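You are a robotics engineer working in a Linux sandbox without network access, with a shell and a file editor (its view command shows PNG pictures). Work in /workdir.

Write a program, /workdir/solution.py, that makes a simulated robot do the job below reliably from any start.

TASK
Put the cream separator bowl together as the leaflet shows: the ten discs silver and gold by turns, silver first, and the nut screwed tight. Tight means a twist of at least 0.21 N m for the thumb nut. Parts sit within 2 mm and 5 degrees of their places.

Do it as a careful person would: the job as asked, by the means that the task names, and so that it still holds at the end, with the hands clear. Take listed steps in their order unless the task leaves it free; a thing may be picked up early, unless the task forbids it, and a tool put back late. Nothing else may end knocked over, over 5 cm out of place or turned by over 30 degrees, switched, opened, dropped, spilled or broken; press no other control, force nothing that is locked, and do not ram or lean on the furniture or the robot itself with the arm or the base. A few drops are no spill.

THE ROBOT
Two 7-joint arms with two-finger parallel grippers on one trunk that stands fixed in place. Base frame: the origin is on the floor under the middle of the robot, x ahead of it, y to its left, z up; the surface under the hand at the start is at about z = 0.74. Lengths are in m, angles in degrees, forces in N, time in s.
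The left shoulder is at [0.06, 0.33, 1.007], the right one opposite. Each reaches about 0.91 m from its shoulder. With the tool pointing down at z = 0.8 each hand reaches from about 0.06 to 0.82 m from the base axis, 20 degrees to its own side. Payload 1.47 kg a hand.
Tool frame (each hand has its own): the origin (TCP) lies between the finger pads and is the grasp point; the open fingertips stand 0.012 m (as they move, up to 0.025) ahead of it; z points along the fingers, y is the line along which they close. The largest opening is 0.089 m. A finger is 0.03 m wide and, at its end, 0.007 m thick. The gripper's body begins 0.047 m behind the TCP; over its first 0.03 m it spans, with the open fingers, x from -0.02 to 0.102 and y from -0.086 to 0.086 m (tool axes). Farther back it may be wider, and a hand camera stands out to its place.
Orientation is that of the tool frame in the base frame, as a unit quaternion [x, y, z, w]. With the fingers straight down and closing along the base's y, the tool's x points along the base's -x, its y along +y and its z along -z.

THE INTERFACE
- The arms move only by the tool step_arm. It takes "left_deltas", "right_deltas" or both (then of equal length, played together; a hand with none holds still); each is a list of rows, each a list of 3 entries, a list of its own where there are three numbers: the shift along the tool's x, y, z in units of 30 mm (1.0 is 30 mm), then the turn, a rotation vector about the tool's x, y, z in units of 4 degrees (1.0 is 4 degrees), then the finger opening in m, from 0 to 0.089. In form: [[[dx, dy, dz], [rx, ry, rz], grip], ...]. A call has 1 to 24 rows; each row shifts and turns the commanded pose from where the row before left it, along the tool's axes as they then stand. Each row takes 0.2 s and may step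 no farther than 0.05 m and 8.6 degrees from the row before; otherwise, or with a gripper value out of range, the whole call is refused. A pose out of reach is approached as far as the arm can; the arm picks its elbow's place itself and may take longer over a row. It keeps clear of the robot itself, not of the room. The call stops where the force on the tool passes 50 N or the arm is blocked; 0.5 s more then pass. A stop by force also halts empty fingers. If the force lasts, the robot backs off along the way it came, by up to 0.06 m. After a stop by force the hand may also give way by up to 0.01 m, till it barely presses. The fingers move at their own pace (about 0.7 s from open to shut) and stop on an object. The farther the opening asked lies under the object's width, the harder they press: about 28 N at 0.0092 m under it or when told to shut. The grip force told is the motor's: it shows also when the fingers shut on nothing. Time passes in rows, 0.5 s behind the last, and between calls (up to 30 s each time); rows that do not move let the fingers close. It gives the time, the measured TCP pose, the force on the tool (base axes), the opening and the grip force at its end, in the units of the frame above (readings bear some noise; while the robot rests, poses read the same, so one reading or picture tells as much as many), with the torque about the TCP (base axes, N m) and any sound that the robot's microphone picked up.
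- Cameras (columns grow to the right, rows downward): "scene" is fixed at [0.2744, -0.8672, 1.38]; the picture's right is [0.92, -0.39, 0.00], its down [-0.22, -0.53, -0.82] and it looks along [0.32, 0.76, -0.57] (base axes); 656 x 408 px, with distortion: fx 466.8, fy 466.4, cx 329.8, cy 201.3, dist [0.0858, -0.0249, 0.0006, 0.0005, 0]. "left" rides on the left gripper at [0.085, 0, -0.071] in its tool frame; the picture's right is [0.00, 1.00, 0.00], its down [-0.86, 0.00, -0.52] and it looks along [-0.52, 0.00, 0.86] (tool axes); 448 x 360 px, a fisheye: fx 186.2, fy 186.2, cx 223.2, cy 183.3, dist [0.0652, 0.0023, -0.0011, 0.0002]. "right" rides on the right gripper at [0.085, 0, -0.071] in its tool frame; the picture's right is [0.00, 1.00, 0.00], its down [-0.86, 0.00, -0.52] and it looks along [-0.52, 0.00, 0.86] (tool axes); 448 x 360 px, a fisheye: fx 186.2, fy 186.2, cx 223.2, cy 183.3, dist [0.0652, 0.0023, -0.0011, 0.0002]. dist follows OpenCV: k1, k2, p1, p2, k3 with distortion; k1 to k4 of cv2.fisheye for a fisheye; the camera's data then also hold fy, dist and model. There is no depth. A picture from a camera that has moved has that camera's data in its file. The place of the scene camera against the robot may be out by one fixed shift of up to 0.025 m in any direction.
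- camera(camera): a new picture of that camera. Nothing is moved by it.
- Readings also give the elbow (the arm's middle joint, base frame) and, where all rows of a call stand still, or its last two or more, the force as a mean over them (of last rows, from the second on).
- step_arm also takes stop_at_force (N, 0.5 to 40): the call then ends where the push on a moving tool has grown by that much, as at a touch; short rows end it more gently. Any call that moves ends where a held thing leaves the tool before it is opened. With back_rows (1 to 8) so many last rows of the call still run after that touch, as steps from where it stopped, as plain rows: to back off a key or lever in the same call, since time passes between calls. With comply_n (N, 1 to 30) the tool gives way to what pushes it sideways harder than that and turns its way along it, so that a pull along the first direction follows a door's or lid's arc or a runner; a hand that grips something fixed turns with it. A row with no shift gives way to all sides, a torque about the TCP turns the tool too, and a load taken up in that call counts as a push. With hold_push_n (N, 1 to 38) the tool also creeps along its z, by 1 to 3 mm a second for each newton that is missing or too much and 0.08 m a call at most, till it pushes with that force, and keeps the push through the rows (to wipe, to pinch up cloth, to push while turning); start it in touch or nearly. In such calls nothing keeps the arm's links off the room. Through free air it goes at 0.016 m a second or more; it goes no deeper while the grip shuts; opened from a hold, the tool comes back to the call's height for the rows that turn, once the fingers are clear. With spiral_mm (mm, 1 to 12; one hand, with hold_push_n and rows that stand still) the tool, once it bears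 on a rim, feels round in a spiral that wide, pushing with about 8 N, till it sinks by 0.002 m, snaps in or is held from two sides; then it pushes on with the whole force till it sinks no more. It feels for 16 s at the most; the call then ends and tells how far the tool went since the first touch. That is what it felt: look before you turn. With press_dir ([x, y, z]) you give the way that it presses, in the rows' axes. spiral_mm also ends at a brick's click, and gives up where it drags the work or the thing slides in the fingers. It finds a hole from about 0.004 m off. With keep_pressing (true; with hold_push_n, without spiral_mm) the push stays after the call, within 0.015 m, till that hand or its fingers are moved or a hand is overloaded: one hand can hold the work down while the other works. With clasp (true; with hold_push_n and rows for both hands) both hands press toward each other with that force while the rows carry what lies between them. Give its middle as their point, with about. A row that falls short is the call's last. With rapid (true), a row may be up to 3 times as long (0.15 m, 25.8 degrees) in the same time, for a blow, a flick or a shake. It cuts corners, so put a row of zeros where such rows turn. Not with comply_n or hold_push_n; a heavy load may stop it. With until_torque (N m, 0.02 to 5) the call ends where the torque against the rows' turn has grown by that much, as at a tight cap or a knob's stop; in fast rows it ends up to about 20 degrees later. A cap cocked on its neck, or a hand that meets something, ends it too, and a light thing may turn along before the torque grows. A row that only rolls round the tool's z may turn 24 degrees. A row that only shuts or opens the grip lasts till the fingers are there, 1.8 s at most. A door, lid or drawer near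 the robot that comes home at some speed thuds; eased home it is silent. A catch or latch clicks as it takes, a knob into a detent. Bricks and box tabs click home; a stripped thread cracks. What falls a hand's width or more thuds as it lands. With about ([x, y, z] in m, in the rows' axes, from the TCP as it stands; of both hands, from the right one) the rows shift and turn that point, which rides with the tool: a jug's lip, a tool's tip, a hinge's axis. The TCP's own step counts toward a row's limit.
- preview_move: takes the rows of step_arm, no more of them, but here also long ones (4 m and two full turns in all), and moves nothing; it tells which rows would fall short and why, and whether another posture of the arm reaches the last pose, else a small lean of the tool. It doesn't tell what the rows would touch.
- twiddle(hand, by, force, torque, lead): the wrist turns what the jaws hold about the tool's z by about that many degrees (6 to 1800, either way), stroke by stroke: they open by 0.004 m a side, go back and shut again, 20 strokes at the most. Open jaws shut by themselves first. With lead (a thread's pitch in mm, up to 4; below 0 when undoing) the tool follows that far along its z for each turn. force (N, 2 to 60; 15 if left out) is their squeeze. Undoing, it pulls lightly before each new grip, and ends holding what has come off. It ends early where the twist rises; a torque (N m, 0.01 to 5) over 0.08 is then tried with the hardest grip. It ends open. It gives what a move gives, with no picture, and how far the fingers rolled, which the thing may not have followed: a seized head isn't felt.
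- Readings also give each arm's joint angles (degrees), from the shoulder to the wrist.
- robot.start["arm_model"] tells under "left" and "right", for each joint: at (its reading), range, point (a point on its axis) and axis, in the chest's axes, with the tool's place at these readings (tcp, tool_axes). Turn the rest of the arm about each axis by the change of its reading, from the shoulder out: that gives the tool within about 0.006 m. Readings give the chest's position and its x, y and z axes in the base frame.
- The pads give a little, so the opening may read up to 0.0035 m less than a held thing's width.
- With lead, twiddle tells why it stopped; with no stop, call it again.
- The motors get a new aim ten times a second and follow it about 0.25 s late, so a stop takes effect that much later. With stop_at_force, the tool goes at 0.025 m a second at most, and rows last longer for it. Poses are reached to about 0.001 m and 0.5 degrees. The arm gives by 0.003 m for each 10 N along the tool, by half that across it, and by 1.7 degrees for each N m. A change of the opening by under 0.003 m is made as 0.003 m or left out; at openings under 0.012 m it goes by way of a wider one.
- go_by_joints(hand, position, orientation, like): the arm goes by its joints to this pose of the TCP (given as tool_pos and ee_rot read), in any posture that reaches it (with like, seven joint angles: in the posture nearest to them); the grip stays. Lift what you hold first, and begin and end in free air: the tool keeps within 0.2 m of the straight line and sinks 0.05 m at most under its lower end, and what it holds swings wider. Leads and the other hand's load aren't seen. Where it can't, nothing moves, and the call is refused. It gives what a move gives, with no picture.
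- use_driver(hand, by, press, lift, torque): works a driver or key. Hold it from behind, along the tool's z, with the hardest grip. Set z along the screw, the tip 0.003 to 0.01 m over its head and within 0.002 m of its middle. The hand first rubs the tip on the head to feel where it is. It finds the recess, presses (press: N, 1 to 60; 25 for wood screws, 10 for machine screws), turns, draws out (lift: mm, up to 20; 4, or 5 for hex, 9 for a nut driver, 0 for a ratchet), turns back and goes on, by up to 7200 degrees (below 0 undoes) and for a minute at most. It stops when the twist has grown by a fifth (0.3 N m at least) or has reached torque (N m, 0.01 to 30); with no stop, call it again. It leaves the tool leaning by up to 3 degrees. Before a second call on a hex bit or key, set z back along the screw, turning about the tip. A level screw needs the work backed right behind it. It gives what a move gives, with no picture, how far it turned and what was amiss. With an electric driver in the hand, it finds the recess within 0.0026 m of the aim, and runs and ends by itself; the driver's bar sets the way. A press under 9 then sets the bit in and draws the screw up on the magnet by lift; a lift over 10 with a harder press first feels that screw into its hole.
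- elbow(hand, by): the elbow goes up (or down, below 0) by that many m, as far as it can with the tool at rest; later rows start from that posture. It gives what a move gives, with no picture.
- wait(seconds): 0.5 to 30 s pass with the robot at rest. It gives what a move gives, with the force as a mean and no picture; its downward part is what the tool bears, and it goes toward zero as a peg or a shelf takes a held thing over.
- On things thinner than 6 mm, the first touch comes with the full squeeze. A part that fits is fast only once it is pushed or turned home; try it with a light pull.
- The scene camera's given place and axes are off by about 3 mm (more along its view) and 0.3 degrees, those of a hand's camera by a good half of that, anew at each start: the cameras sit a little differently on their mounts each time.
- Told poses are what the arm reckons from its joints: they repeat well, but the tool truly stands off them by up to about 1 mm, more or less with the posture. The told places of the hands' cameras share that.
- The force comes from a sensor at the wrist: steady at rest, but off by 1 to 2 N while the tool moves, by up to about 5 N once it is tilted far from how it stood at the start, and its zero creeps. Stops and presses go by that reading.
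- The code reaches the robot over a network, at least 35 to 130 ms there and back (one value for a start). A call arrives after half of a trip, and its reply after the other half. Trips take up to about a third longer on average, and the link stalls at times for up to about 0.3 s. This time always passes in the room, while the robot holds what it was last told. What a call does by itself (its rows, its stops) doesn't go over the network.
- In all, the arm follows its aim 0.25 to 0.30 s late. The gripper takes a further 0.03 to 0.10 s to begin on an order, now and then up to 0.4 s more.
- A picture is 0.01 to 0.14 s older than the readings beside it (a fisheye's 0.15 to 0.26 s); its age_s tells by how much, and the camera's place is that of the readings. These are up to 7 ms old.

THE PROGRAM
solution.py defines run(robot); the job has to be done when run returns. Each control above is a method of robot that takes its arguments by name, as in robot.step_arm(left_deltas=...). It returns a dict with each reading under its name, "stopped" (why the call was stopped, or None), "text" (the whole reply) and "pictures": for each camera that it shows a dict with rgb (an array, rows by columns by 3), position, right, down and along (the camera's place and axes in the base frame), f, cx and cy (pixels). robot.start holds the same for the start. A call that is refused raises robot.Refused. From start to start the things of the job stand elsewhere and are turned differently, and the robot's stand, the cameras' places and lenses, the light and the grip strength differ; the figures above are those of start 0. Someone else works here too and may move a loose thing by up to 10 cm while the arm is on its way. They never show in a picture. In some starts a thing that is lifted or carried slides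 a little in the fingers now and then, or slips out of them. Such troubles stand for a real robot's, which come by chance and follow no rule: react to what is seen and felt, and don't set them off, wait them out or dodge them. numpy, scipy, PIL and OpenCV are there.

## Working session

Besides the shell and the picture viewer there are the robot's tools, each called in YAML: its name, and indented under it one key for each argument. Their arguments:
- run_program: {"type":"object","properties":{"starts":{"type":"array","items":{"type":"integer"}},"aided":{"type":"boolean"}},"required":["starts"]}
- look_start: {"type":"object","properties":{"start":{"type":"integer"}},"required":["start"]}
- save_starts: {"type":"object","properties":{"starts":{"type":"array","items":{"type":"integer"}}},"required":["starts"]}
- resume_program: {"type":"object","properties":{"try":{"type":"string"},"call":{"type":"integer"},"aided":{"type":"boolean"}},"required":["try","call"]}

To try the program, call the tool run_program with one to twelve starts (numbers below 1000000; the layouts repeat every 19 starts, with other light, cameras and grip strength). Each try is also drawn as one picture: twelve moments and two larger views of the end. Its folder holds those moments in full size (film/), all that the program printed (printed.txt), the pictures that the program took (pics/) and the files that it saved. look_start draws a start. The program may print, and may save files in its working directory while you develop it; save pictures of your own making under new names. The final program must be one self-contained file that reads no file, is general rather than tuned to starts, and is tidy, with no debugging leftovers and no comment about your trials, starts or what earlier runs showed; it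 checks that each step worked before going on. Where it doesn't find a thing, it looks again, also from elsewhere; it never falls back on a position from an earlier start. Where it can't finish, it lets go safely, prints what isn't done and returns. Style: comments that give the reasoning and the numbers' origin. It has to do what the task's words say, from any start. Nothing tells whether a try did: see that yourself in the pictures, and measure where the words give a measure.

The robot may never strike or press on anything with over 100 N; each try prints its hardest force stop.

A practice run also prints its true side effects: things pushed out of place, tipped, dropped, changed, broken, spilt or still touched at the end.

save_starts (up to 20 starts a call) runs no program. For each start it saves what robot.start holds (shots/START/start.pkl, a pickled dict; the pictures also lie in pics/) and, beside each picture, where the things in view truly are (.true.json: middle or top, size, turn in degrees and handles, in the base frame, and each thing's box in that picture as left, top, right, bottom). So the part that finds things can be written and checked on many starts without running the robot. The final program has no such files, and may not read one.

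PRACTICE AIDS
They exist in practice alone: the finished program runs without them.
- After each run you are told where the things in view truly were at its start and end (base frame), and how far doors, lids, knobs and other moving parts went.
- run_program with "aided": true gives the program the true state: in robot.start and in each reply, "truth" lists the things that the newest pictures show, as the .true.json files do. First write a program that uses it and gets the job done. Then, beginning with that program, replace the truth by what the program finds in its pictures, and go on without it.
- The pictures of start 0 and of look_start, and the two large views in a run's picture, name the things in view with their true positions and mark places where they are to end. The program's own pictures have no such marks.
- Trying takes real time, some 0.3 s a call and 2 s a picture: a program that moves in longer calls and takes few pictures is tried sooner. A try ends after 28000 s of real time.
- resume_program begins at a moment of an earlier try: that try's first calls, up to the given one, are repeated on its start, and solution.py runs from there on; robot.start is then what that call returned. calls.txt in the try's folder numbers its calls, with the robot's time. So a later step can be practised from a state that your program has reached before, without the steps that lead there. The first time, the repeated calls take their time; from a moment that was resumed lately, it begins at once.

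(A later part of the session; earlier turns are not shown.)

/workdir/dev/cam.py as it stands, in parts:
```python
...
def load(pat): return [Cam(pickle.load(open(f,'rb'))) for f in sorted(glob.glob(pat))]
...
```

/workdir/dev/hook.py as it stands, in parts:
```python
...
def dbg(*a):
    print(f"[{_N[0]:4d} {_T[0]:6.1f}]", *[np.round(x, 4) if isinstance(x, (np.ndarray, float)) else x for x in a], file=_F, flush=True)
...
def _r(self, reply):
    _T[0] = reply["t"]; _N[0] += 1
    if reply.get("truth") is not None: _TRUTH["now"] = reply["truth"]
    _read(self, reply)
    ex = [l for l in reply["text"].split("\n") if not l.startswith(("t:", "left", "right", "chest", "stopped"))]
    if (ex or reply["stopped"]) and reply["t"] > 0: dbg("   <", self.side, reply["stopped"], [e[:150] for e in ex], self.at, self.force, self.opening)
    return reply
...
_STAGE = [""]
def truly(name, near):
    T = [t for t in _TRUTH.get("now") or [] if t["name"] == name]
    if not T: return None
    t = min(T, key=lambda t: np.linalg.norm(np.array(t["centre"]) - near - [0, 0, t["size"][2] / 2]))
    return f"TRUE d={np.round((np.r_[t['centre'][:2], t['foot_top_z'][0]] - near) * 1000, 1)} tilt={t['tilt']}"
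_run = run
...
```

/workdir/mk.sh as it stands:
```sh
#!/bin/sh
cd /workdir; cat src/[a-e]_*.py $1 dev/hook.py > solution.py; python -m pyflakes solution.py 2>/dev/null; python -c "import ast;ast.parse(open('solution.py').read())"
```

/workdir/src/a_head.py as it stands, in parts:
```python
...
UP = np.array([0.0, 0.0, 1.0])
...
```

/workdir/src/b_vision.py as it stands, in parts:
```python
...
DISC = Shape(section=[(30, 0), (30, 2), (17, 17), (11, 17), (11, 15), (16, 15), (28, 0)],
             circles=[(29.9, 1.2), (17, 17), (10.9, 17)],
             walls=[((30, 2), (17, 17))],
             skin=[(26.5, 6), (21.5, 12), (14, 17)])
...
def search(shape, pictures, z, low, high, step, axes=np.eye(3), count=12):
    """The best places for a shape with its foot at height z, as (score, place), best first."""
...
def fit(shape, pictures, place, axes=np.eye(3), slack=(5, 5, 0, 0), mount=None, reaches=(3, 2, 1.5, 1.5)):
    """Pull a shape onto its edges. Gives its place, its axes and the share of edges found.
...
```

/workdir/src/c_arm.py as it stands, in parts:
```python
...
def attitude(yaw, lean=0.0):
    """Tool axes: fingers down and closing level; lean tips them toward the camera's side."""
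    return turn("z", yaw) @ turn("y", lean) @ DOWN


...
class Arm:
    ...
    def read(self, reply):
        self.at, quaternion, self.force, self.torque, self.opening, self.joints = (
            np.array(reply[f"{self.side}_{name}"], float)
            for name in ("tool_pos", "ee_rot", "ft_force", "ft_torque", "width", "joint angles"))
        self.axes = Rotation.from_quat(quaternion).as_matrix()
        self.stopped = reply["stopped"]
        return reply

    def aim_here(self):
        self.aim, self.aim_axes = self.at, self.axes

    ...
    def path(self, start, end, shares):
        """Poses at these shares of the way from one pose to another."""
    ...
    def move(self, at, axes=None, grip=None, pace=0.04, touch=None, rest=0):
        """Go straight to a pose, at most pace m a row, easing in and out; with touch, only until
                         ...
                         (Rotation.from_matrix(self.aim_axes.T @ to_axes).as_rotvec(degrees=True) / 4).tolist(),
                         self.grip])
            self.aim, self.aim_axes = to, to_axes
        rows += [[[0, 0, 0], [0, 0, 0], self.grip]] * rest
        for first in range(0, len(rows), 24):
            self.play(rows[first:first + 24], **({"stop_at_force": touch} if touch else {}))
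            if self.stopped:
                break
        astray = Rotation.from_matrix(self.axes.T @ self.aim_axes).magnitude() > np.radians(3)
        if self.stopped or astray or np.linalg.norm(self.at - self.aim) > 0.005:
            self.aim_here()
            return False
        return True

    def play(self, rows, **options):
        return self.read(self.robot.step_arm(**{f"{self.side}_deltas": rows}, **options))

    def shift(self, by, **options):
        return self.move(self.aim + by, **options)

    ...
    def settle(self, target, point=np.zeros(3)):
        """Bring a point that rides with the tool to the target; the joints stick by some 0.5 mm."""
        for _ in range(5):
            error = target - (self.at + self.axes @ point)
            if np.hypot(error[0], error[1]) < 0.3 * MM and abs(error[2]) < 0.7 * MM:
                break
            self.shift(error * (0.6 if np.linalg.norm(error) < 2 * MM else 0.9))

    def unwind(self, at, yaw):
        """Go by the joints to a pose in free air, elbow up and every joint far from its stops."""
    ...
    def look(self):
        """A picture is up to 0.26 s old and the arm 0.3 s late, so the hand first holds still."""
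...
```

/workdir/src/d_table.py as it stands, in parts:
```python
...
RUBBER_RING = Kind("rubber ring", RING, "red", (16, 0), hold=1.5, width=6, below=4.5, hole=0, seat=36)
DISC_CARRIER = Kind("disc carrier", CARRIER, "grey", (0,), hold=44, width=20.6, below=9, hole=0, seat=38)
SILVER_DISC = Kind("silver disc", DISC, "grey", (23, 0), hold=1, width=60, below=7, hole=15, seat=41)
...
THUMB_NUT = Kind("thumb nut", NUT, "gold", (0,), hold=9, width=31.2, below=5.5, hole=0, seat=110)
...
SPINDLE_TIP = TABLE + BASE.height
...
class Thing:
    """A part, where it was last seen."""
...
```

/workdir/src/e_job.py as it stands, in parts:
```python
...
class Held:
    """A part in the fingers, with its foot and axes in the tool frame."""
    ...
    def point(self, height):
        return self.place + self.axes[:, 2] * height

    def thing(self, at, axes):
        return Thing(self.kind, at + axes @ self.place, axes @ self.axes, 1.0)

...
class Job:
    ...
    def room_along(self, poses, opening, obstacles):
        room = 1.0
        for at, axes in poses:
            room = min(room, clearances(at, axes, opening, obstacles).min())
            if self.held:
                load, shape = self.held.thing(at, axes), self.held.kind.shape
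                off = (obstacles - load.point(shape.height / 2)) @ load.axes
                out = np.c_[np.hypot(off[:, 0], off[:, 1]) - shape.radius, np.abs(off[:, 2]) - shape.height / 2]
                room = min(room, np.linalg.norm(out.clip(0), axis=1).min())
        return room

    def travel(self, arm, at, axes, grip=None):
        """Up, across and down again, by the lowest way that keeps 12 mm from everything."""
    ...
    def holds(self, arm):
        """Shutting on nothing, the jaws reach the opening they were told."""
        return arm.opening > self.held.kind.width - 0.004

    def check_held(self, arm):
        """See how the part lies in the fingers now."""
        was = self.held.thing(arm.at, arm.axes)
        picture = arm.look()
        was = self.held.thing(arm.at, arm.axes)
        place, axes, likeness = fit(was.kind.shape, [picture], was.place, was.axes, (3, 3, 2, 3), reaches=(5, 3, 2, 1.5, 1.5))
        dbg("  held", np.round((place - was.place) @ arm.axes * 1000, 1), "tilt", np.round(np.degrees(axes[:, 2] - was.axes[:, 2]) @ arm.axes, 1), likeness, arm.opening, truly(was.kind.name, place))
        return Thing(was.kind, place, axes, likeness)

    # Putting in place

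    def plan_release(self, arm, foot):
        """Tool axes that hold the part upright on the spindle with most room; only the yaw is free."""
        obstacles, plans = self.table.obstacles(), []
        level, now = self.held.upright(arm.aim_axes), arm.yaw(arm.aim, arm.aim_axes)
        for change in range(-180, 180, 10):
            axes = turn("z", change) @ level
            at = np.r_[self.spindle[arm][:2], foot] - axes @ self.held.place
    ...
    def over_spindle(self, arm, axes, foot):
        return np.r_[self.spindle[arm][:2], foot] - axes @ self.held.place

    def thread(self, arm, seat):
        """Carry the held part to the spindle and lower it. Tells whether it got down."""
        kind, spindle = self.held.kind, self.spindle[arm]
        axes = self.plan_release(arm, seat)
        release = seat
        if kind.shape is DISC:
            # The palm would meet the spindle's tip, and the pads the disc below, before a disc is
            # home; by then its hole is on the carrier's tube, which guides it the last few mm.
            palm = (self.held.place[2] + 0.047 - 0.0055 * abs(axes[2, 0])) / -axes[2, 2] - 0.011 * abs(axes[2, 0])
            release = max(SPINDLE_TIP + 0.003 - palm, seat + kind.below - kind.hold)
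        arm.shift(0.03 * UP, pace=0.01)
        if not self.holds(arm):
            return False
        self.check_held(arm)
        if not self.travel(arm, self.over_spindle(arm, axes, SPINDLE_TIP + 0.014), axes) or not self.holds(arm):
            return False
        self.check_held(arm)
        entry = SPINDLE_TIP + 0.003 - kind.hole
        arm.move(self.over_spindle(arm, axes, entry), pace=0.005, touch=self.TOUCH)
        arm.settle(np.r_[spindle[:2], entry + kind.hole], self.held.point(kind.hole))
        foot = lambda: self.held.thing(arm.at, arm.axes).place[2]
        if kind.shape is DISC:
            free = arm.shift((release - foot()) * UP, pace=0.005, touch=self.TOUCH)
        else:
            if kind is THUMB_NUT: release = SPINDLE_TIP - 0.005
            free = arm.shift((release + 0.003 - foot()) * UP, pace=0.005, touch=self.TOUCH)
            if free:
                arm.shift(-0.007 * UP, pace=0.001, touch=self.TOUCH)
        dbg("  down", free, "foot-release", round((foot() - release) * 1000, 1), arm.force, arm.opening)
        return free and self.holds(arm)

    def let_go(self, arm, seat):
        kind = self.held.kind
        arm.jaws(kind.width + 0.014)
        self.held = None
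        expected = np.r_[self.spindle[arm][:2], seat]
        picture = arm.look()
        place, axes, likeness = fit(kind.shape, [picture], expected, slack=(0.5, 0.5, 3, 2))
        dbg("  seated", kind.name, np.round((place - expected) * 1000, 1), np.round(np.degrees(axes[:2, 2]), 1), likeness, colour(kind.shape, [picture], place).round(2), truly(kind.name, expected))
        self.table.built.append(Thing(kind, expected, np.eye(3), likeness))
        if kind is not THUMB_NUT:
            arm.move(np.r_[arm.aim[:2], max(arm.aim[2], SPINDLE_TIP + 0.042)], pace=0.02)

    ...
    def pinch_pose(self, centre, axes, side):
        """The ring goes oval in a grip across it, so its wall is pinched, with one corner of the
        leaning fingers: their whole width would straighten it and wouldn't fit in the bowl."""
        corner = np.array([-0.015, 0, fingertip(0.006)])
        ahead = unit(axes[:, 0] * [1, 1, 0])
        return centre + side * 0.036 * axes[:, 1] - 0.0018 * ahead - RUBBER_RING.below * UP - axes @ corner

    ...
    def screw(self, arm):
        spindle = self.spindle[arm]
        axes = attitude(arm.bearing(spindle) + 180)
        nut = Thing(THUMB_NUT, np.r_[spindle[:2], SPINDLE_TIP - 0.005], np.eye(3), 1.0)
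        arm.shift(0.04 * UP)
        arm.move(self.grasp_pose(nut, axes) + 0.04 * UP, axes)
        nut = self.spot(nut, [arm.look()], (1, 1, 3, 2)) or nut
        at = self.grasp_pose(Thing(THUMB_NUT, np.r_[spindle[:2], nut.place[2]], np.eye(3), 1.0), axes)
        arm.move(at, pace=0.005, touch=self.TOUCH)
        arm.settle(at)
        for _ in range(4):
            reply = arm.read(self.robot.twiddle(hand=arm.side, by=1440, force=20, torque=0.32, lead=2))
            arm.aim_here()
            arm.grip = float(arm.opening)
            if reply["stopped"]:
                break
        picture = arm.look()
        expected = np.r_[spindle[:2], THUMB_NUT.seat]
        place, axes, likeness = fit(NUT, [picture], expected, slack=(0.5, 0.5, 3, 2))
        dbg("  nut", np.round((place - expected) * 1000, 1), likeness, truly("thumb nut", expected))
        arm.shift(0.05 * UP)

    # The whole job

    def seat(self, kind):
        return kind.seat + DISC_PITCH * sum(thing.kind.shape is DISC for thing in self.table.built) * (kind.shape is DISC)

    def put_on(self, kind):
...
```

```bash
cd /workdir && grep -v -E "stock|board|spot|grip" runs/018_start39/log.txt | cut -c1-170 | sed 's/stopped in row.*as far along as the tool got/STOP/'
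```

```text
[  36   45.4] landmarks 0.4365 [ 0.56 -0.05  0.74] [ 0.861  -0.0928 -0.793 ] 0.9948
[  52   85.7] gauge left [ 0.5603 -0.0487  0.74  ] 0.7274 [ 1.4265  1.8127 -1.4531] [-0.1071  0.1972  0.1057]
[  69  122.8] gauge right [ 0.5598 -0.0492  0.74  ] 0.7289 [-1.0253 -0.2488  1.5064] [-0.0655  0.1237  0.0855]
[  73  161.1]   rest [ 6.74000e-01 -2.95000e-02  8.88682e+01] 0.9376 [-3.8555  0.7013]
[  73  161.1]   ring plan 0.3713 left -1 40 0.0203 89
[  91  189.2]   held [-0.9  0.3 -1.7] tilt [ 1.1 -1.8  1. ] 0.8985 0.0061 TRUE d=[ 0.5 -0.7 -0.8] tilt=2
[  95  195.3]   held [-1.3  0.6 -0.9] tilt [-0.1 -3.7  0.1] 0.9023 0.0061 TRUE d=[ 0.3 -1.   0.2] tilt=2
[ 103  204.4]   held [-0.3  0.8 -2.3] tilt [ 0.7 -2.1  0.6] 0.8055 0.0061 TRUE d=[ 0.6 -0.8 -2.1] tilt=2
[ 104  207.2]    < left stopped in row 9 (left hand): the force on the tool changed by as much as was asked; the commanded pose now lies on the row's line, as far along a
[ 104  207.2]   down -0.0 [ 0.  -0.3  0.5]
[ 108  209.8]   seated rubber ring [0.8 0.3 0. ] [2.5 0.2] 0.7115 [-0.47  0.64 -0.09] TRUE d=[-0.3 -1.3  0. ] tilt=0
[ 109  212.0] pick disc carrier left yaw 195 lean 24 cost 1.12
[ 132  239.7]   held [ 0.3 -1.  -0.3] tilt [0.1 0.  0. ] 0.7018 0.0208 TRUE d=[-0.5 -1.5  0.4] tilt=0
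[ 136  246.0]   held [ 1.4 -0.5 -1.2] tilt [-0.   0.1 -0. ] 0.7309 0.0208 TRUE d=[-0.1 -0.9 -1.3] tilt=0
[ 143  257.0]    < left stopped in row 8 (left hand): the force on the tool changed by as much as was asked; the commanded pose now lies on the row's line, as far along a
[ 143  257.0]   down True foot-release -0.6 [ 0.3 -1.5  0.3] 0.0208
[ 146  258.9]   seated disc carrier [-0.2  0.4  2.5] [ 0.8 -0.1] 0.4628 [ 0.22 -0.1  -0.13] TRUE d=[-0.3 -0.3  0. ] tilt=0
[ 147  260.8] pick silver disc left yaw 240 lean 0 cost 1.28
[ 169  283.2]   held [-0.3 -0.4 -0. ] tilt [0.4 1.1 0. ] 0.8582 0.0596 TRUE d=[ 0.3 -0.2 -0. ] tilt=1
[ 173  288.2]   held [-0.6 -0.2  0.2] tilt [0.1 1.5 0. ] 0.807 0.0596 TRUE d=[ 0.7 -0.5 -0. ] tilt=1
[ 180  296.9]   down True foot-release 0.3 [ 0.4 -0.2 -0.3] 0.0596
[ 183  298.8]   seated silver disc [ 0.1  0.1 -0.1] [0.3 0.5] 0.6208 [ 0.13 -0.11 -0.16] TRUE d=[-0.3 -0.3  0. ] tilt=0
[ 184  301.0] pick gold disc right yaw 105 lean 0 cost 1.1
[ 201  321.4]   held [-0.8 -0.4 -0.2] tilt [-0.2  0.8  0. ] 0.8326 0.0596 TRUE d=[ 0.4 -1.4 -0.8] tilt=1
[ 206  330.5]   held [-0.2 -0.1 -0.2] tilt [-0.1  1.   0. ] 0.8747 0.0588 TRUE d=[ 0.9 -0.3 -0.3] tilt=1
[ 210  336.8]   down True foot-release 0.0 [ 0.   0.1 -0.1] 0.0588
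[ 213  338.7]   seated gold disc [0.2 0.4 0.5] [0.5 0.5] 0.6943 [-0.25  0.12  0.68] TRUE d=[0.2 0.2 0. ] tilt=0
[ 214  340.8] pick silver disc left yaw 240 lean 0 cost 1.25
[ 239  370.1]   held [-0.7 -0.4  0.6] tilt [ 0.1 -0.5  0. ] 0.862 0.0596 TRUE d=[ 0.7 -0.4  0.4] tilt=1
[ 244  377.3]   held [-1.1 -0.3  0.3] tilt [ 0.2 -0.5  0. ] 0.8223 0.0596 TRUE d=[0.6 0.2 0.7] tilt=1
[ 251  386.1]   down True foot-release -0.6 [ 0.3 -0.1 -0.3] 0.0596
[ 254  387.9]   seated silver disc [-0.1  0.2  0.2] [0.3 0.3] 0.6822 [ 0.2  -0.13 -0.17] TRUE d=[-0.3 -0.3  0. ] tilt=0
[ 255  390.1] pick gold disc right yaw 90 lean 0 cost 0.98
[ 269  409.3]   held [-0.8 -0.2  0.5] tilt [0.1 0.4 0. ] 0.8444 0.0588 TRUE d=[ 0.1 -2.2  0.2] tilt=1
[ 273  415.2]   held [-0.5 -0.2  0.1] tilt [-0.3  0.4  0. ] 0.8368 0.0588 TRUE d=[-0.  -1.4  0.3] tilt=0
[ 277  421.4]   down True foot-release -0.3 [ 0.   0.  -0.4] 0.0588
[ 280  423.3]   seated gold disc [0.1 0.2 0.6] [0.1 0. ] 0.716 [-0.3   0.09  0.67] TRUE d=[ 0.2 -0.8  0. ] tilt=0
[ 281  425.6] pick silver disc left yaw 285 lean 0 cost 0.95
[ 304  452.2]   held [-0.3  0.1 -0.2] tilt [ 0.2 -0.8  0. ] 0.8332 0.0596 TRUE d=[-0.6 -0.3 -0.2] tilt=1
[ 308  458.4]   held [-0.2  0.4  0. ] tilt [ 0.  -0.8  0. ] 0.7925 0.0596 TRUE d=[-0.1 -0.  -0.5] tilt=1
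[ 315  467.1]   down True foot-release 0.7 [ 0.4 -0.3 -0.2] 0.0596
[ 318  469.0]   seated silver disc [ 0.  -0.6  0.3] [0.1 0.2] 0.6234 [ 0.18 -0.13 -0.16] TRUE d=[-0.3 -1.3  0. ] tilt=0
[ 319  471.2] pick gold disc right yaw 105 lean 0 cost 1.05
[ 321  476.1]    unwind [ 56.2 -30.8 -56.2 133.1 -27.5  67.9 110.1]
[ 344  500.8]   held [-0.4 -0.6  0.6] tilt [-0.1  0.1  0. ] 0.8284 0.0596 TRUE d=[ 0.2 -0.9  0.6] tilt=0
[ 349  508.2]   held [-0.5 -0.3  0.9] tilt [-0.1  0.2  0. ] 0.8329 0.0596 TRUE d=[-0.1 -1.9 -0. ] tilt=1
[ 356  517.0]   down True foot-release -0.1 [ 0.1 -0.1  0.1] 0.0596
[ 359  518.8]   seated gold disc [ 0.2  0.2 -0.3] [-0.2  0.3] 0.6697 [-0.25  0.08  0.69] TRUE d=[ 0.2 -0.8  0. ] tilt=0
[ 360  521.0] pick silver disc left yaw 225 lean 0 cost 1.11
[ 374  539.0]   held [-0.8 -0.3  0.6] tilt [0.5 0.6 0. ] 0.8714 0.0592 TRUE d=[0.3 0.2 0.4] tilt=1
[ 379  547.0]   held [-0.6 -0.4  0.7] tilt [0.3 0.7 0. ] 0.8253 0.0592 TRUE d=[ 0.  -0.4  0.6] tilt=1
[ 386  555.7]   down True foot-release -0.6 [ 0.3 -0.3 -0.8] 0.0592
[ 389  557.6]   seated silver disc [ 0.2 -0.6 -0.4] [-0.2 -0.1] 0.6538 [ 0.23 -0.12 -0.16] TRUE d=[-0.3 -1.3  0. ] tilt=0
[ 390  559.8] pick gold disc right yaw 90 lean 0 cost 0.95
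[ 414  585.3]   held [-1.1 -0.3  0.6] tilt [0.3 0.4 0. ] 0.7824 0.0588 TRUE d=[-0.2 -1.6  0.4] tilt=1
[ 418  591.8]   held [-1.  -0.   0.5] tilt [-0.2  0.7  0. ] 0.8231 0.0588 TRUE d=[ 0.2 -1.   0.2] tilt=1
[ 425  600.5]   down True foot-release -0.5 [ 0.1 -0.1  0.2] 0.0588
[ 428  602.4]   seated gold disc [ 0.   0.4 -0.6] [0.2 0.4] 0.7116 [-0.29  0.1   0.66] TRUE d=[ 0.2 -0.8  0. ] tilt=0
[ 429  604.5] pick silver disc left yaw 285 lean 0 cost 0.94
[ 453  629.7]   held [-1.   0.6 -0.2] tilt [ 0.3 -1.   0. ] 0.8447 0.0596 TRUE d=[-0.6 -0.3  0.3] tilt=1
[ 457  636.5]   held [-0.3  0.6  0.2] tilt [ 0.3 -0.8  0. ] 0.7757 0.0596 TRUE d=[-0.5 -0.   0.4] tilt=1
[ 464  645.1]   down True foot-release 0.3 [ 0.9 -0.2 -0.4] 0.0596
[ 467  647.0]   seated silver disc [-0.  -0.1 -0.6] [ 0.3 -0.3] 0.5885 [ 0.19 -0.13 -0.17] TRUE d=[-0.3 -1.3  0. ] tilt=0
[ 468  649.1] pick gold disc right yaw 90 lean 0 cost 0.88
[ 491  673.2]   held [-0.6 -0.3  0.7] tilt [0.1 0.5 0. ] 0.8032 0.0588 TRUE d=[-0.2 -1.4  0.1] tilt=1
[ 496  681.7]   held [-0.5 -0.5  0.3] tilt [0.1 0.6 0. ] 0.817 0.0588 TRUE d=[-0.1 -1.5  0.3] tilt=1
[ 499  686.8]   down True foot-release 0.5 [0.2 0.  0.2] 0.0588
[ 502  688.6]   seated gold disc [ 0.2  0.6 -0.6] [0.3 0.5] 0.6389 [-0.26  0.08  0.68] TRUE d=[ 0.2 -0.8 -1. ] tilt=0
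[ 503  690.6] pick necked disc left yaw 285 lean 0 cost 0.59
[ 526  715.9]   held [ 0.5  0.1 -0.8] tilt [0.5 0.6 0. ] 0.7612 0.0265 TRUE d=[-0.4 -0.6  0. ] tilt=0
[ 530  721.2]   held [ 1.   0.5 -0.8] tilt [-0.   0.6  0. ] 0.7504 0.0265 TRUE d=[ 0.1 -1.4 -0.1] tilt=0
[ 535  729.5]   down True foot-release -2.1 [-0.6  0.5  2.8] 0.0265
[ 538  731.4]   seated necked disc [ 0.4  0.6 -1.3] [ 0.5 -1.2] 0.6452 [-0.4   0.71 -0.05] TRUE d=[-0.3 -0.3 -1. ] tilt=0
[ 539  733.1] pick bowl hood right yaw 150 lean 8 cost 0.45
[ 554  753.2]   held [-0.3 -0.4 -1. ] tilt [ 0.6 -0.3  0.1] 0.6793 0.0363 TRUE d=[ 0.6 -1.5 -0.1] tilt=0
[ 558  759.1]   held [ 0.2 -0.3 -1.2] tilt [ 0.3 -0.   0. ] 0.7273 0.0363 TRUE d=[ 0.7 -0.8 -0.4] tilt=0
[ 566  770.9]    < right stopped in row 8 (right hand): the force on the tool changed by as much as was asked; the commanded pose now lies on the row's line, as far along
[ 566  770.9]   down True foot-release -0.7 [ 0.2 -0.1  0.4] 0.0363
[ 569  772.8]   seated bowl hood [ 0.6 -1.3 -0.9] [-0.4  2. ] 0.6513 [-0.04 -0.13 -0.14] TRUE d=[ 0.2 -0.8  0. ] tilt=0
[ 570  774.3] pick thumb nut right yaw 150 lean 16 cost 1.41
[ 592  796.0]   held [ 0.9 -0.6 -0.7] tilt [ 0.5 -0.1  0.2] 0.7505 0.0313 TRUE d=[ 0.3 -1.3  0.6] tilt=0
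[ 596  803.0]   held [ 0.9 -0.9 -0.8] tilt [0.8 0.9 0.2] 0.7553 0.0313 TRUE d=[-0.1 -0.5  0.4] tilt=0
[ 599  807.0]    < right stopped in row 6 (right hand): the force on the tool changed by as much as was asked; the commanded pose now lies on the row's line, as far along
[ 599  807.0]   down True foot-release -0.2 [-2.1 -0.5 -0.7] 0.0313
[ 602  808.9]   seated thumb nut [ 0.4  0.2 -0.5] [-0.2 -0.3] 0.8052 [-0.59  0.1   0.9 ] TRUE d=[ 0.2 -0.8 -1.2] tilt=0
[ 609  881.4]    < right None ['fingers rolled: 1060.0', 'strokes: 7'] [ 0.5597 -0.0495  0.8846] [ 0.1 -0.5  0. ] 0.0473
[ 610  942.8]    < right None ['fingers rolled: 900.0', 'strokes: 6'] [ 0.5594 -0.0496  0.8804] [ 0.2 -0.8  0.2] 0.0473
[ 611 1008.4]    < right None ['fingers rolled: 527.0', 'strokes: 7'] [ 0.5597 -0.0507  0.8785] [ 0.1 -0.6  0. ] 0.0473
[ 612 1020.4]    < right the twist at the wrist rose to the torque asked for ['fingers rolled: 1.0', 'strokes: 2'] [ 0.5598 -0.0512  0.8783] [ 0.2 -0.5  0.1] 0.0477
[ 614 1021.2]   nut [0.  0.1 0.6] 0.8159 TRUE d=[ 0.2 -0.8  0. ] tilt=0
[ 618 1032.0] cpu 58.5701
```

```bash
cd /workdir && sed -n 88,96p runs/018_start40/calls.txt | cut -c1-250; echo; sed -n 72,80p runs/018_start41/calls.txt | cut -c1-250; cat dev/e7.py dev/e8.py dev/e9.py | head -40; sed -n 1,64p dev/lib1.py | head -70
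```

```text
88 188.1 s step_arm
89 189.9 s step_arm
90 190.7 s step_arm
91 190.9 s camera
92 192.9 s step_arm
93 195.6 s step_arm

72 163.9 s step_arm
73 164.1 s camera
74 165.9 s step_arm
75 169.8 s step_arm
76 170.7 s step_arm
77 171.8 s step_arm
78 176.1 s step_arm
79 177.1 s step_arm
80 178.4 s step_arm
def run(robot):
    b=Bot(robot); a=b.R; a.grip=0.022
    def rep(o):
        print(o['t'],a.get('tool_pos'),a.get('width'),a.get('gripper_force'),a.get('ft_force'),a.get('ft_torque'),a.get('joint angles')[6],'|',o['stopped'],[l for l in o['text'].split('\n') if not l.startswith(('t:','left_','right_','chest'))],[k for k in o if not k.startswith(('left_','right_','chest'))])
        a.snap('n'); print('   ',[(t['centre'],t['yaw'],t['tilt'],t['foot_top_z']) for t in b.last['truth'] if t['name'] in('thumb nut','bowl hood')])
    for by in (180,360,720,1800,1800):
        o=b.call('twiddle',hand='right',by=by,force=20,torque=0.3,lead=1.5); rep(o)
def run(robot):
    b=Bot(robot)
    b.L.gj([0.42,0.36,1.03],-70); b.R.gj([0.42,-0.40,1.03],70)
    print(b.L.get('joint angles'),b.R.get('joint angles'))
    for a,pts in((b.L,[(0.42,0.36),(0.64,0.32),(0.60,0.10),(0.42,0.12),(0.45,-0.06)]),(b.R,[(0.42,-0.40),(0.64,-0.42),(0.64,-0.22),(0.42,-0.2),(0.5,-0.02)])):
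        for p in pts:
            a.go([*p,1.03],tail=0); a.snap('s'); print(a.get('tool_pos'),a.get('joint angles'))
        a.go([*pts[0],1.03])
    b.snap('scene','sc')
def run(robot):
    b=Bot(robot)
    b.L.gj([0.48,0.15,1.0],90); b.R.gj([0.42,-0.35,1.03],90)
    b.R.go([0.48,-0.08,1.15],90,-59)
    for yaw,w in((90,0.089),(90,0.018),(180,0.018),(270,0.018),(270,0.074)):
        b.L.go([0.48,0.15,0.98],yaw,0,grip=w,tail=3); b.R.snap('hand')
import numpy as np, cv2, pickle, time
from scipy.spatial.transform import Rotation as Rot
DOWN=np.array([[-1.,0,0],[0,1,0],[0,0,-1]])
def Rz(d): return Rot.from_euler('z',d,degrees=True).as_matrix()
def Ry(d): return Rot.from_euler('y',d,degrees=True).as_matrix()
def ori(yaw,lean=0): return Rz(yaw)@Ry(lean)@DOWN
def tip(w): return np.interp(w,[0,.018,.032,.045,.06,.075,.089],[.0241,.0252,.0249,.0236,.0209,.0172,.0122])
class Bot:
    def __init__(s,robot):
        s.r=robot; s.last=dict(robot.start); s.n=0
        s.L=Arm(s,'left'); s.R=Arm(s,'right')
    def call(s,name,**kw):
        o=getattr(s.r,name)(**kw); s.last.update(o); return o
    def snap(s,c,tag):
        o=s.call('camera',camera=c); rec=dict(o['pictures'][c]); rec['rgb']=np.array(rec['rgb'])
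        rec['tag']=tag; rec['cam']=c; rec['truth']=o.get('truth')
        for a in(s.L,s.R): rec[a.h+'_pose']=a.pose(); rec[a.h+'_width']=s.last[a.h+'_width']
        pickle.dump(rec,open(f'snap_{s.n:03d}_{tag}.pkl','wb')); s.n+=1
        return rec
class Arm:
    def __init__(s,b,h):
        s.b=b;s.h=h;s.sh=np.array([0.06,0.33 if h=='left' else -0.33]); s.sync(); s.grip=min(0.089,b.last[h+'_width']+1e-4)
    def get(s,k): return s.b.last[s.h+'_'+k]
    def pose(s): return np.array(s.get('tool_pos'),float),Rot.from_quat(s.get('ee_rot')).as_matrix()
    def sync(s): s.p,s.R=s.pose()
    def az(s,p): return np.degrees(np.arctan2(p[1]-s.sh[1],p[0]-s.sh[0]))
    def ang(s,p,R):
        yaw=np.degrees(np.arctan2(-R[0,1],R[1,1])); z=Rz(-yaw)@R[:,2]
        return s.az(p)+(yaw-s.az(p))%360,np.degrees(np.arctan2(-z[0],-z[2]))
    def gj(s,p,yaw):
        rel=(yaw-s.az(p))%360; j7=rel-180 if s.h=='left' else 180-rel
        s.b.call('go_by_joints',hand=s.h,position=list(p),orientation=Rot.from_matrix(ori(yaw)).as_quat().tolist(),like=[0,0,0,100,0,80,j7]); s.p=np.array(p,float); s.R=ori(yaw)
    def go(s,p,yaw=None,lean=None,grip=None,step=0.04,tail=0,**kw):
        p=np.array(p,float); y0,l0=s.ang(s.p,s.R)
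        y1=y0 if yaw is None else s.az(p)+(yaw-s.az(p))%360; l1=l0 if lean is None else lean
        if grip is not None: s.grip=grip
        n=max(1,int(np.ceil(max(np.linalg.norm(p-s.p)/step,np.hypot(y1-y0,l1-l0)/7.5))))
        rows=[];q,Q=s.p,s.R
        for i in range(1,n+1):
            u=i/n; q2=s.p+(p-s.p)*u; Q2=ori(y0+(y1-y0)*u,l0+(l1-l0)*u)
            rows.append([(Q.T@(q2-q)/0.03).tolist(),(np.degrees(Rot.from_matrix(Q.T@Q2).as_rotvec())/4).tolist(),s.grip]); q,Q=q2,Q2
        rows+=[[[0,0,0],[0,0,0],s.grip]]*tail
        s.p,s.R=q,Q
        for i in range(0,len(rows),24):
            o=s.b.call('step_arm',**{s.h+'_deltas':rows[i:i+24]},**kw)
            if o['stopped']: s.sync(); print('   STOP',o['stopped'][:50],s.get('tool_pos'),s.get('ft_force')); break
        ex=[l for l in o['text'].split('\n') if not l.startswith(('t:','left_','right_','chest','left joints','right joints','stopped'))]
        if ex: print('   TEXT',ex)
        e=s.pose()[0]-s.p
        if np.linalg.norm(e)>0.003: print('   OFF',np.round(e*1000,1),s.get('joint angles')); s.sync()
        return o
    def fine(s,p):
        for i in range(4):
            e=np.array(p)-s.pose()[0]
            if np.hypot(*e[:2])<0.0003 and abs(e[2])<0.0006: break
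            s.go(s.p+0.6*e)
        s.p=np.array(p,float)
    def dz(s,d,**kw): return s.go(s.p+[0,0,d],**kw)
    def jaw(s,w):
        o=s.go(s.p,grip=w); print('   jaw',w,s.get('width'),s.get('gripper_force'),s.get('ft_force'),s.get('tool_pos')); return o
    def snap(s,tag): return s.b.snap(s.h,tag)
def thing(T,name): return [t for t in T if t['name']==name]
def show(b,name):
    for t in thing(b.last['truth'],name): print('   TRUE',name,t['centre'],t['size'],t['tilt'],t['foot_top_z'])
```

View /workdir/runs/018_start41/film.png

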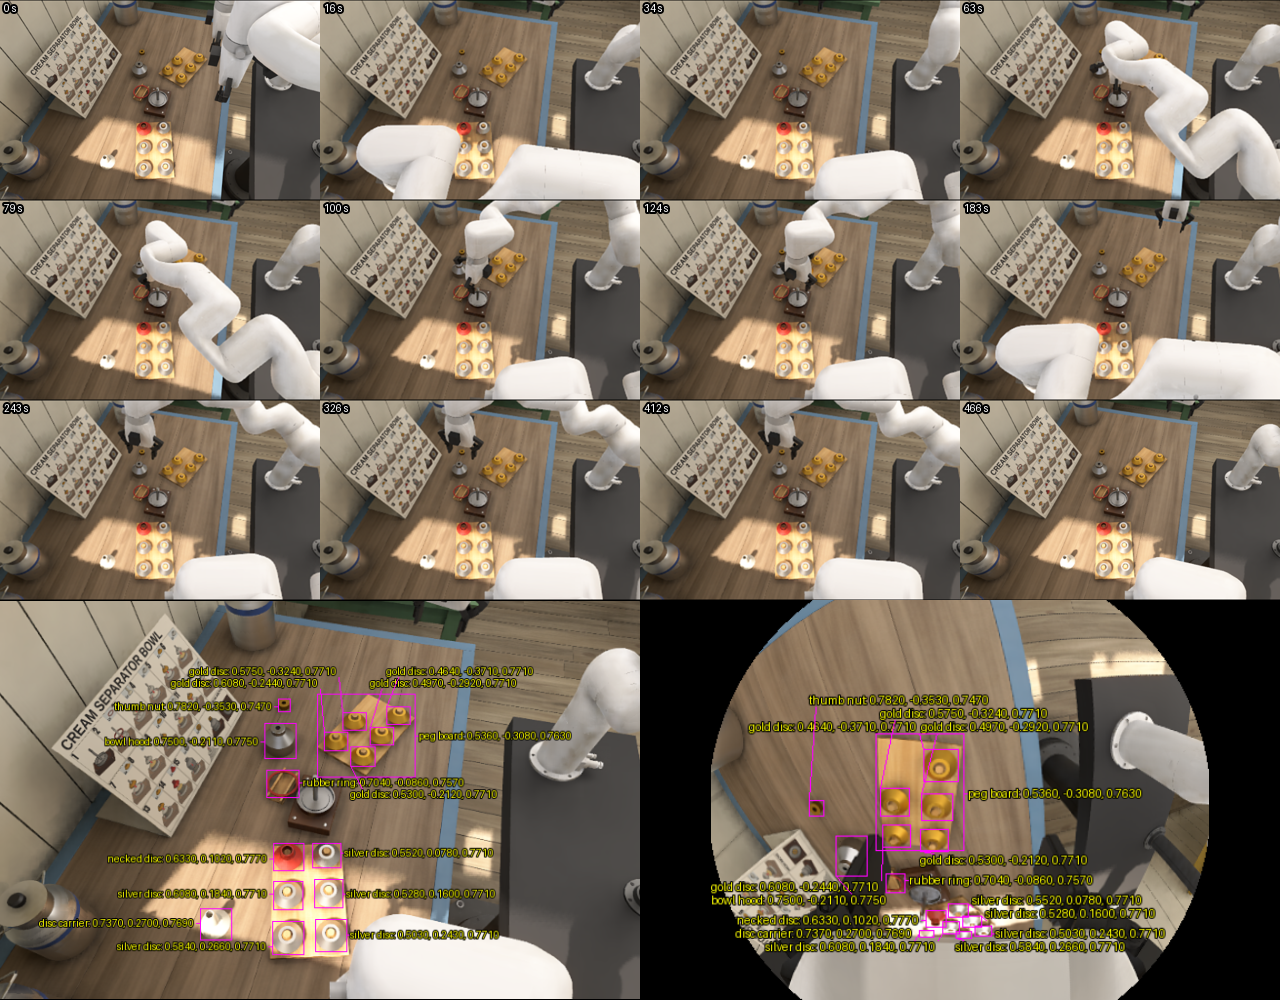

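```bash
cd /workdir && python - <<'E'
import pickle,numpy as np
s=pickle.load(open('shots/0/start.pkl','rb'))
for h in('left','right'):
    m=s['arm_model'][h]
    print(h,{k:v for k,v in m.items() if k!='joints'})
    for j in m.get('joints',[]): print('  ',j)
print(s['arm_model'].keys())
E
cat > dev/e11.py <<'E'
def run(robot):
    job=Job(robot)
    for arm in job.arms: arm.unwind([0.42, 0.4 * arm.sign, 1.03], -75 * arm.sign)
    a=job.arms[1]
    a.move([0.70,-0.115,0.9],attitude(85)); dbg(a.at,a.joints)
    def rows(to,ax,n=4):
        R=[];p,Q=a.aim,a.aim_axes
        for q,S in a.path((a.aim,a.aim_axes),(to,ax),np.linspace(0,1,n+1)[1:]):
            R.append([((q-p)@Q/0.03).tolist(),(Rotation.from_matrix(Q.T@S).as_rotvec(degrees=True)/4).tolist(),0.05]); p,Q=q,S
        return R
    for side,lean in((1,35),(-1,35),(-1,40)):
        ax=attitude(259,lean); at=job.pinch_pose(np.array([0.704,-0.085,0.7575]),ax,side)
        for z in (0.0,0.04,0.1):
            o=robot.preview_move(right_deltas=rows(at+z*UP,ax)); dbg(side,lean,z,at,{k:v for k,v in o.items() if k!='pictures' and k!='truth'})
    ax=attitude(259,35); at=job.pinch_pose(np.array([0.704,-0.085,0.7575]),ax,1)
    dbg(a.move(np.r_[at[:2],0.92],ax),a.at,a.joints)
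    dbg(a.move(at+0.06*UP,ax),a.at,a.joints)
E
./mk.sh dev/e11.py
```

```text
left {'at': [50.81, -17.2, -12.76, 117.95, -3.84, 78.89, -140.61], 'range': [[-175.0, 175.0], [-116.0, 118.0], [-175.0, 175.0], [-3.0, 181.0], [-175.0, 175.0], [-95.0, 178.0], [-175.0, 175.0]], 'point': [[0.06, 0.33, 0.0], [0.06, 0.33, 0.0], [0.0053, 0.3972, 0.2799], [0.0451, 0.3666, 0.295], [0.3199, 0.1481, 0.3048], [0.3199, 0.1481, 0.3048], [0.3787, 0.0999, 0.2078]], 'axis': [[0.0, 0.0, -1.0], [0.7751, 0.6319, 0.0], [0.1869, -0.2292, -0.9553], [0.6226, 0.7798, -0.0653], [-0.7589, 0.622, 0.1929], [0.634, 0.7734, 0.0003], [0.0, -0.0004, 1.0]], 'slides': [False, False, False, False, False, False, False], 'tcp': [0.3787, 0.1, 0.058], 'tool_axes': [[-1.0, -0.0008, 0.0], [-0.0008, 1.0, 0.0004], [0.0, 0.0004, -1.0]]}
right {'at': [72.49, -46.12, -40.49, 126.35, -27.9, 91.74, -139.05], 'range': [[-175.0, 175.0], [-116.0, 118.0], [-175.0, 175.0], [-3.0, 181.0], [-175.0, 175.0], [-95.0, 178.0], [-175.0, 175.0]], 'point': [[0.06, -0.33, 0.0], [0.06, -0.33, 0.0], [-0.0035, -0.5314, 0.2031], [0.0373, -0.5153, 0.2319], [0.3181, -0.3197, 0.3108], [0.3181, -0.3197, 0.3108], [0.3755, -0.2698, 0.2138]], 'axis': [[0.0, 0.0, 1.0], [-0.9537, 0.3008, 0.0], [-0.2168, -0.6874, 0.6931], [-0.5899, 0.658, 0.468], [0.755, 0.6551, 0.0307], [-0.6554, 0.7553, 0.0004], [0.0, 0.0005, -1.0]], 'slides': [False, False, False, False, False, False, False], 'tcp': [0.3755, -0.2698, 0.064], 'tool_axes': [[-1.0, 0.0, 0.0], [0.0, 1.0, 0.0005], [0.0, 0.0005, -1.0]]}
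dict_keys(['left', 'right'])
```

run_program:
  starts: [41]
  aided: true

```text
start 41: the program ran to its end; ended at 26 s after 15 calls; force stops 0; side effects: none; picture: runs/019_start41/film.png
truly, at the start (base frame, m): rubber ring middle [0.704, -0.086, 0.757], turned -100.0 degrees; disc carrier middle [0.737, 0.27, 0.769], turned 10.0 degrees; silver disc middle [0.503, 0.243, 0.771], turned -73.0 degrees; gold disc middle [0.53, -0.212, 0.771], turned -112.0 degrees; silver disc middle [0.528, 0.16, 0.771], turned -73.0 degrees; gold disc middle [0.497, -0.292, 0.771], turned -112.0 degrees; silver disc middle [0.552, 0.078, 0.771], turned -73.0 degrees; gold disc middle [0.464, -0.371, 0.771], turned -112.0 degrees; silver disc middle [0.584, 0.266, 0.771], turned -73.0 degrees; gold disc middle [0.608, -0.244, 0.771], turned -112.0 degrees; silver disc middle [0.608, 0.184, 0.771], turned -73.0 degrees; gold disc middle [0.575, -0.324, 0.771], turned -112.0 degrees; necked disc middle [0.633, 0.102, 0.777], turned -73.0 degrees; bowl hood middle [0.75, -0.211, 0.775], turned 62.0 degrees; thumb nut middle [0.782, -0.353, 0.747], turned -43.0 degrees; peg board middle [0.536, -0.308, 0.763], turned -112.0 degrees
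truly, at the end (base frame, m): rubber ring middle [0.704, -0.086, 0.757], turned -100.0 degrees; disc carrier middle [0.737, 0.27, 0.769], turned 10.0 degrees; silver disc middle [0.503, 0.243, 0.771], turned -73.0 degrees; gold disc middle [0.53, -0.212, 0.771], turned -112.0 degrees; silver disc middle [0.528, 0.16, 0.771], turned -73.0 degrees; gold disc middle [0.497, -0.292, 0.771], turned -112.0 degrees; silver disc middle [0.552, 0.078, 0.771], turned -73.0 degrees; gold disc middle [0.464, -0.371, 0.771], turned -112.0 degrees; silver disc middle [0.584, 0.266, 0.771], turned -73.0 degrees; gold disc middle [0.608, -0.244, 0.771], turned -112.0 degrees; silver disc middle [0.608, 0.184, 0.771], turned -73.0 degrees; gold disc middle [0.575, -0.324, 0.771], turned -112.0 degrees; necked disc middle [0.633, 0.102, 0.777], turned -73.0 degrees; bowl hood middle [0.75, -0.211, 0.775], turned 62.0 degrees; thumb nut middle [0.782, -0.353, 0.747], turned -43.0 degrees; ring rest middle [0.704, -0.086, 0.748], turned -100.0 degrees
```

```bash
cd /workdir && cut -c1-420 runs/019_start41/log.txt
```

```text
[   3   14.5] [ 0.6999 -0.1148  0.9003] [  5.4  49.   24.3  59.1 -18.6  75.5 121.7]
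[   3   14.5] 1 35 0.0 [ 0.7387 -0.0954  0.7816] {'stopped': None, 'text': 'every row is in reach', 'every row is in reach': ''}
[   3   14.5] 1 35 0.04 [ 0.7387 -0.0954  0.7816] {'stopped': None, 'text': 'every row is in reach', 'every row is in reach': ''}
[   3   14.5] 1 35 0.1 [ 0.7387 -0.0954  0.7816] {'stopped': None, 'text': 'every row is in reach', 'every row is in reach': ''}
[   3   14.5] -1 35 0.0 [ 0.668  -0.0816  0.7816] {'stopped': None, 'text': 'every row is in reach', 'every row is in reach': ''}
[   3   14.5] -1 35 0.04 [ 0.668  -0.0816  0.7816] {'stopped': None, 'text': 'every row is in reach', 'every row is in reach': ''}
[   3   14.5] -1 35 0.1 [ 0.668  -0.0816  0.7816] {'stopped': None, 'text': 'every row is in reach', 'every row is in reach': ''}
[   3   14.5] -1 40 0.0 [ 0.6675 -0.0841  0.7814] {'stopped': None, 'text': 'every row is in reach', 'every row is in reach': ''}
[   3   14.5] -1 40 0.04 [ 0.6675 -0.0841  0.7814] {'stopped': None, 'text': 'every row is in reach', 'every row is in reach': ''}
[   3   14.5] -1 40 0.1 [ 0.6675 -0.0841  0.7814] {'stopped': None, 'text': 'every row is in reach', 'every row is in reach': ''}
[   5   25.1] True [ 0.7386 -0.0955  0.9202] [-26.3  64.8  68.2  69.8 -30.4  56.6 -53.9]
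[   6   26.4] True [ 0.739  -0.0956  0.8416] [-26.4  70.9  65.3  72.9 -34.1  49.5 -55.2]
[   6   26.4] cpu 0.0566
```

```bash
cd /workdir && python - <<'E'
s=open('src/c_arm.py').read()
old=s[s.index("        astray = Rotation.from_matrix(self.axes.T @ self.aim_axes)"):s.index("    def play(self")]
new='''        for _ in range(4):
            astray = Rotation.from_matrix(self.axes.T @ self.aim_axes).magnitude() > np.radians(2)
            if self.stopped:
                break
            if not astray and np.linalg.norm(self.at - self.aim) < 0.004:
                return True
            dbg("   lag", self.side, (self.at - self.aim) * 1000, np.degrees(Rotation.from_matrix(self.axes.T @ self.aim_axes).magnitude()), self.joints)
            self.play([[[0, 0, 0], [0, 0, 0], self.grip]] * 2)    # the arm lags where it swings its elbow round
        self.aim_here()
        return False

    def feel_in(self):
        """Feel round for the hole under the held part, and push it down as far as it goes."""
        self.play([[[0, 0, 0], [0, 0, 0], self.grip]] * 4, hold_push_n=8, spiral_mm=4, press_dir=(-UP @ self.axes).tolist())
        self.aim_here()

'''
s=s.replace(old,new)
open('src/c_arm.py','w').write(s)

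s=open('src/d_table.py').read()
s=s.replace("hold=44, width=20.6, below=9, hole=0,","hold=44, width=20.6, below=9, hole=17,")
open('src/d_table.py','w').write(s)

s=open('src/e_job.py').read()
old=s[s.index("    def check_held(self"):s.index("    # Putting in place")]
new='''    def check_held(self, arm):
        """See how the part lies in the fingers now; tells whether it has slid."""
        picture = arm.look()
        was = self.held.thing(arm.at, arm.axes)
        place, axes, likeness = fit(was.kind.shape, [picture], was.place, was.axes, (3, 3, 2, 3), reaches=(5, 3, 2, 1.5, 1.5))
        dbg("  held", np.round((place - was.place) @ arm.axes * 1000, 1), "tilt", np.round(np.degrees(axes[:, 2] - was.axes[:, 2]) @ arm.axes, 1), likeness, arm.opening, truly(was.kind.name, was.place, arm.axes))
        slid = np.linalg.norm(place - was.place) > 0.002 or np.linalg.norm(axes[:, 2] - was.axes[:, 2]) > np.radians(3)
        if slid and likeness > 0.55:
            self.held = Held(Thing(was.kind, place, axes, likeness), arm)
            dbg("  SLID")
            return True
        return False

'''
s=s.replace(old,new)
old=s[s.index("    def thread(self"):s.index("    def let_go(self")]
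new='''    def thread(self, arm, seat):
        """Carry the held part to the spindle and lower it. Tells whether it got down."""
        kind, spindle = self.held.kind, self.spindle[arm]
        foot = lambda: self.held.thing(arm.at, arm.axes).place[2]
        arm.shift(0.03 * UP, pace=0.01)
        if not self.holds(arm):
            return False
        self.check_held(arm)
        for _ in range(3):
            axes = self.plan_release(arm, seat)
            if not self.travel(arm, self.over_spindle(arm, axes, SPINDLE_TIP + 0.014), axes) or not self.holds(arm):
                return False
            if not self.check_held(arm):
                break
        release = seat
        if kind.shape is DISC:
            # The palm would meet the spindle's tip, and the pads the disc below, before a disc is
            # home; by then its hole is on the carrier's tube, which guides it the last few mm.
            palm = (self.held.place[2] + 0.047 - 0.0055 * abs(axes[2, 0])) / -axes[2, 2] - 0.011 * abs(axes[2, 0])
            release = max(SPINDLE_TIP + 0.003 - palm, seat + kind.below - kind.hold)
        entry = SPINDLE_TIP + 0.003 - kind.hole
        arm.move(self.over_spindle(arm, axes, entry), pace=0.005, touch=self.TOUCH)
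        arm.settle(np.r_[spindle[:2], entry + kind.hole], self.held.point(kind.hole))
        if kind is THUMB_NUT:
            release = SPINDLE_TIP - 0.005
        free = arm.shift(-0.006 * UP, pace=0.0015, touch=self.TOUCH)
        if kind.shape is DISC:
            free = free and arm.shift((release - foot()) * UP, pace=0.005, touch=self.TOUCH)
        else:
            free = free and (kind is THUMB_NUT or arm.shift((release + 0.003 - foot()) * UP, pace=0.005, touch=self.TOUCH))
            if free:
                arm.shift(-0.008 * UP, pace=0.001, touch=self.TOUCH)
            elif self.holds(arm):
                dbg("  SPIRAL", round((foot() - release) * 1000, 1))
                arm.feel_in()
                free = foot() < release + 0.002
        dbg("  down", free, "foot-release", round((foot() - release) * 1000, 1), arm.force, arm.opening, truly(kind.name, self.held.thing(arm.at, arm.axes).place, arm.axes))
        return free and self.holds(arm)

'''
s=s.replace(old,new)
s=s.replace('''            if self.held:
                arm = min(self.arms, key=lambda arm: arm.grip)
''','''            if self.held:
                arm = min(self.arms, key=lambda arm: arm.grip)
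                arm.look()
''')
open('src/e_job.py','w').write(s)

s=open('dev/hook.py').read()
s=s.replace("def truly(name, near):","def truly(name, near, axes=np.eye(3)):").replace("- near) * 1000, 1)} tilt","- near) @ axes * 1000, 1)} tilt")
s=s.replace('''dbg("   <", self.side, reply["stopped"],''','''dbg("   <", self.side, (reply["stopped"] or "").replace("the commanded pose now lies on the row's line, as far along as the tool got","").replace("the force on the tool changed by as much as was asked","TOUCH"),''')
open('dev/hook.py','w').write(s)
E
cat > dev/anom.py <<'E'
"""print only the unusual lines of run logs"""
import sys,re,numpy as np
for d in sys.argv[1:]:
    L=open(d+'/log.txt').read().split('\n'); print('==',d.split('/')[-1],L[-2][:30], open(d+'/printed.txt').read()[:90].strip()); cur=''
    for l in L:
        show=False
        if '] pick' in l: cur=l; shown=False
        if any(k in l for k in('SLID','SPIRAL','LOST','lag','tight','Trace','Error','thud','Sound','sound','False','    T ','!!')): show=True
        m=re.search(r'TRUE d=\[([^\]]*)\] tilt=(\d+)',l)
        if m:
            v=np.array(m.group(1).split(),float)
            if ('held' in l or 'seated' in l or 'spot' in l or ' nut' in l) and (np.abs(v).max()>3.2 or int(m.group(2))>3): show=True
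        m=re.search(r'moved \[([^\]]*)\]',l)
        if m and np.abs(np.array(m.group(1).split(),float)).max()>4: show=True
        if '   <' in l and not('TOUCH' in l and "[]" in l) and 'fingers rolled' not in l: show=True
        if show:
            if cur: print(cur[:70]); cur=''
            print(re.sub(r' +',' ',l)[:210])
E
./mk.sh
```

```text
(no output)
```

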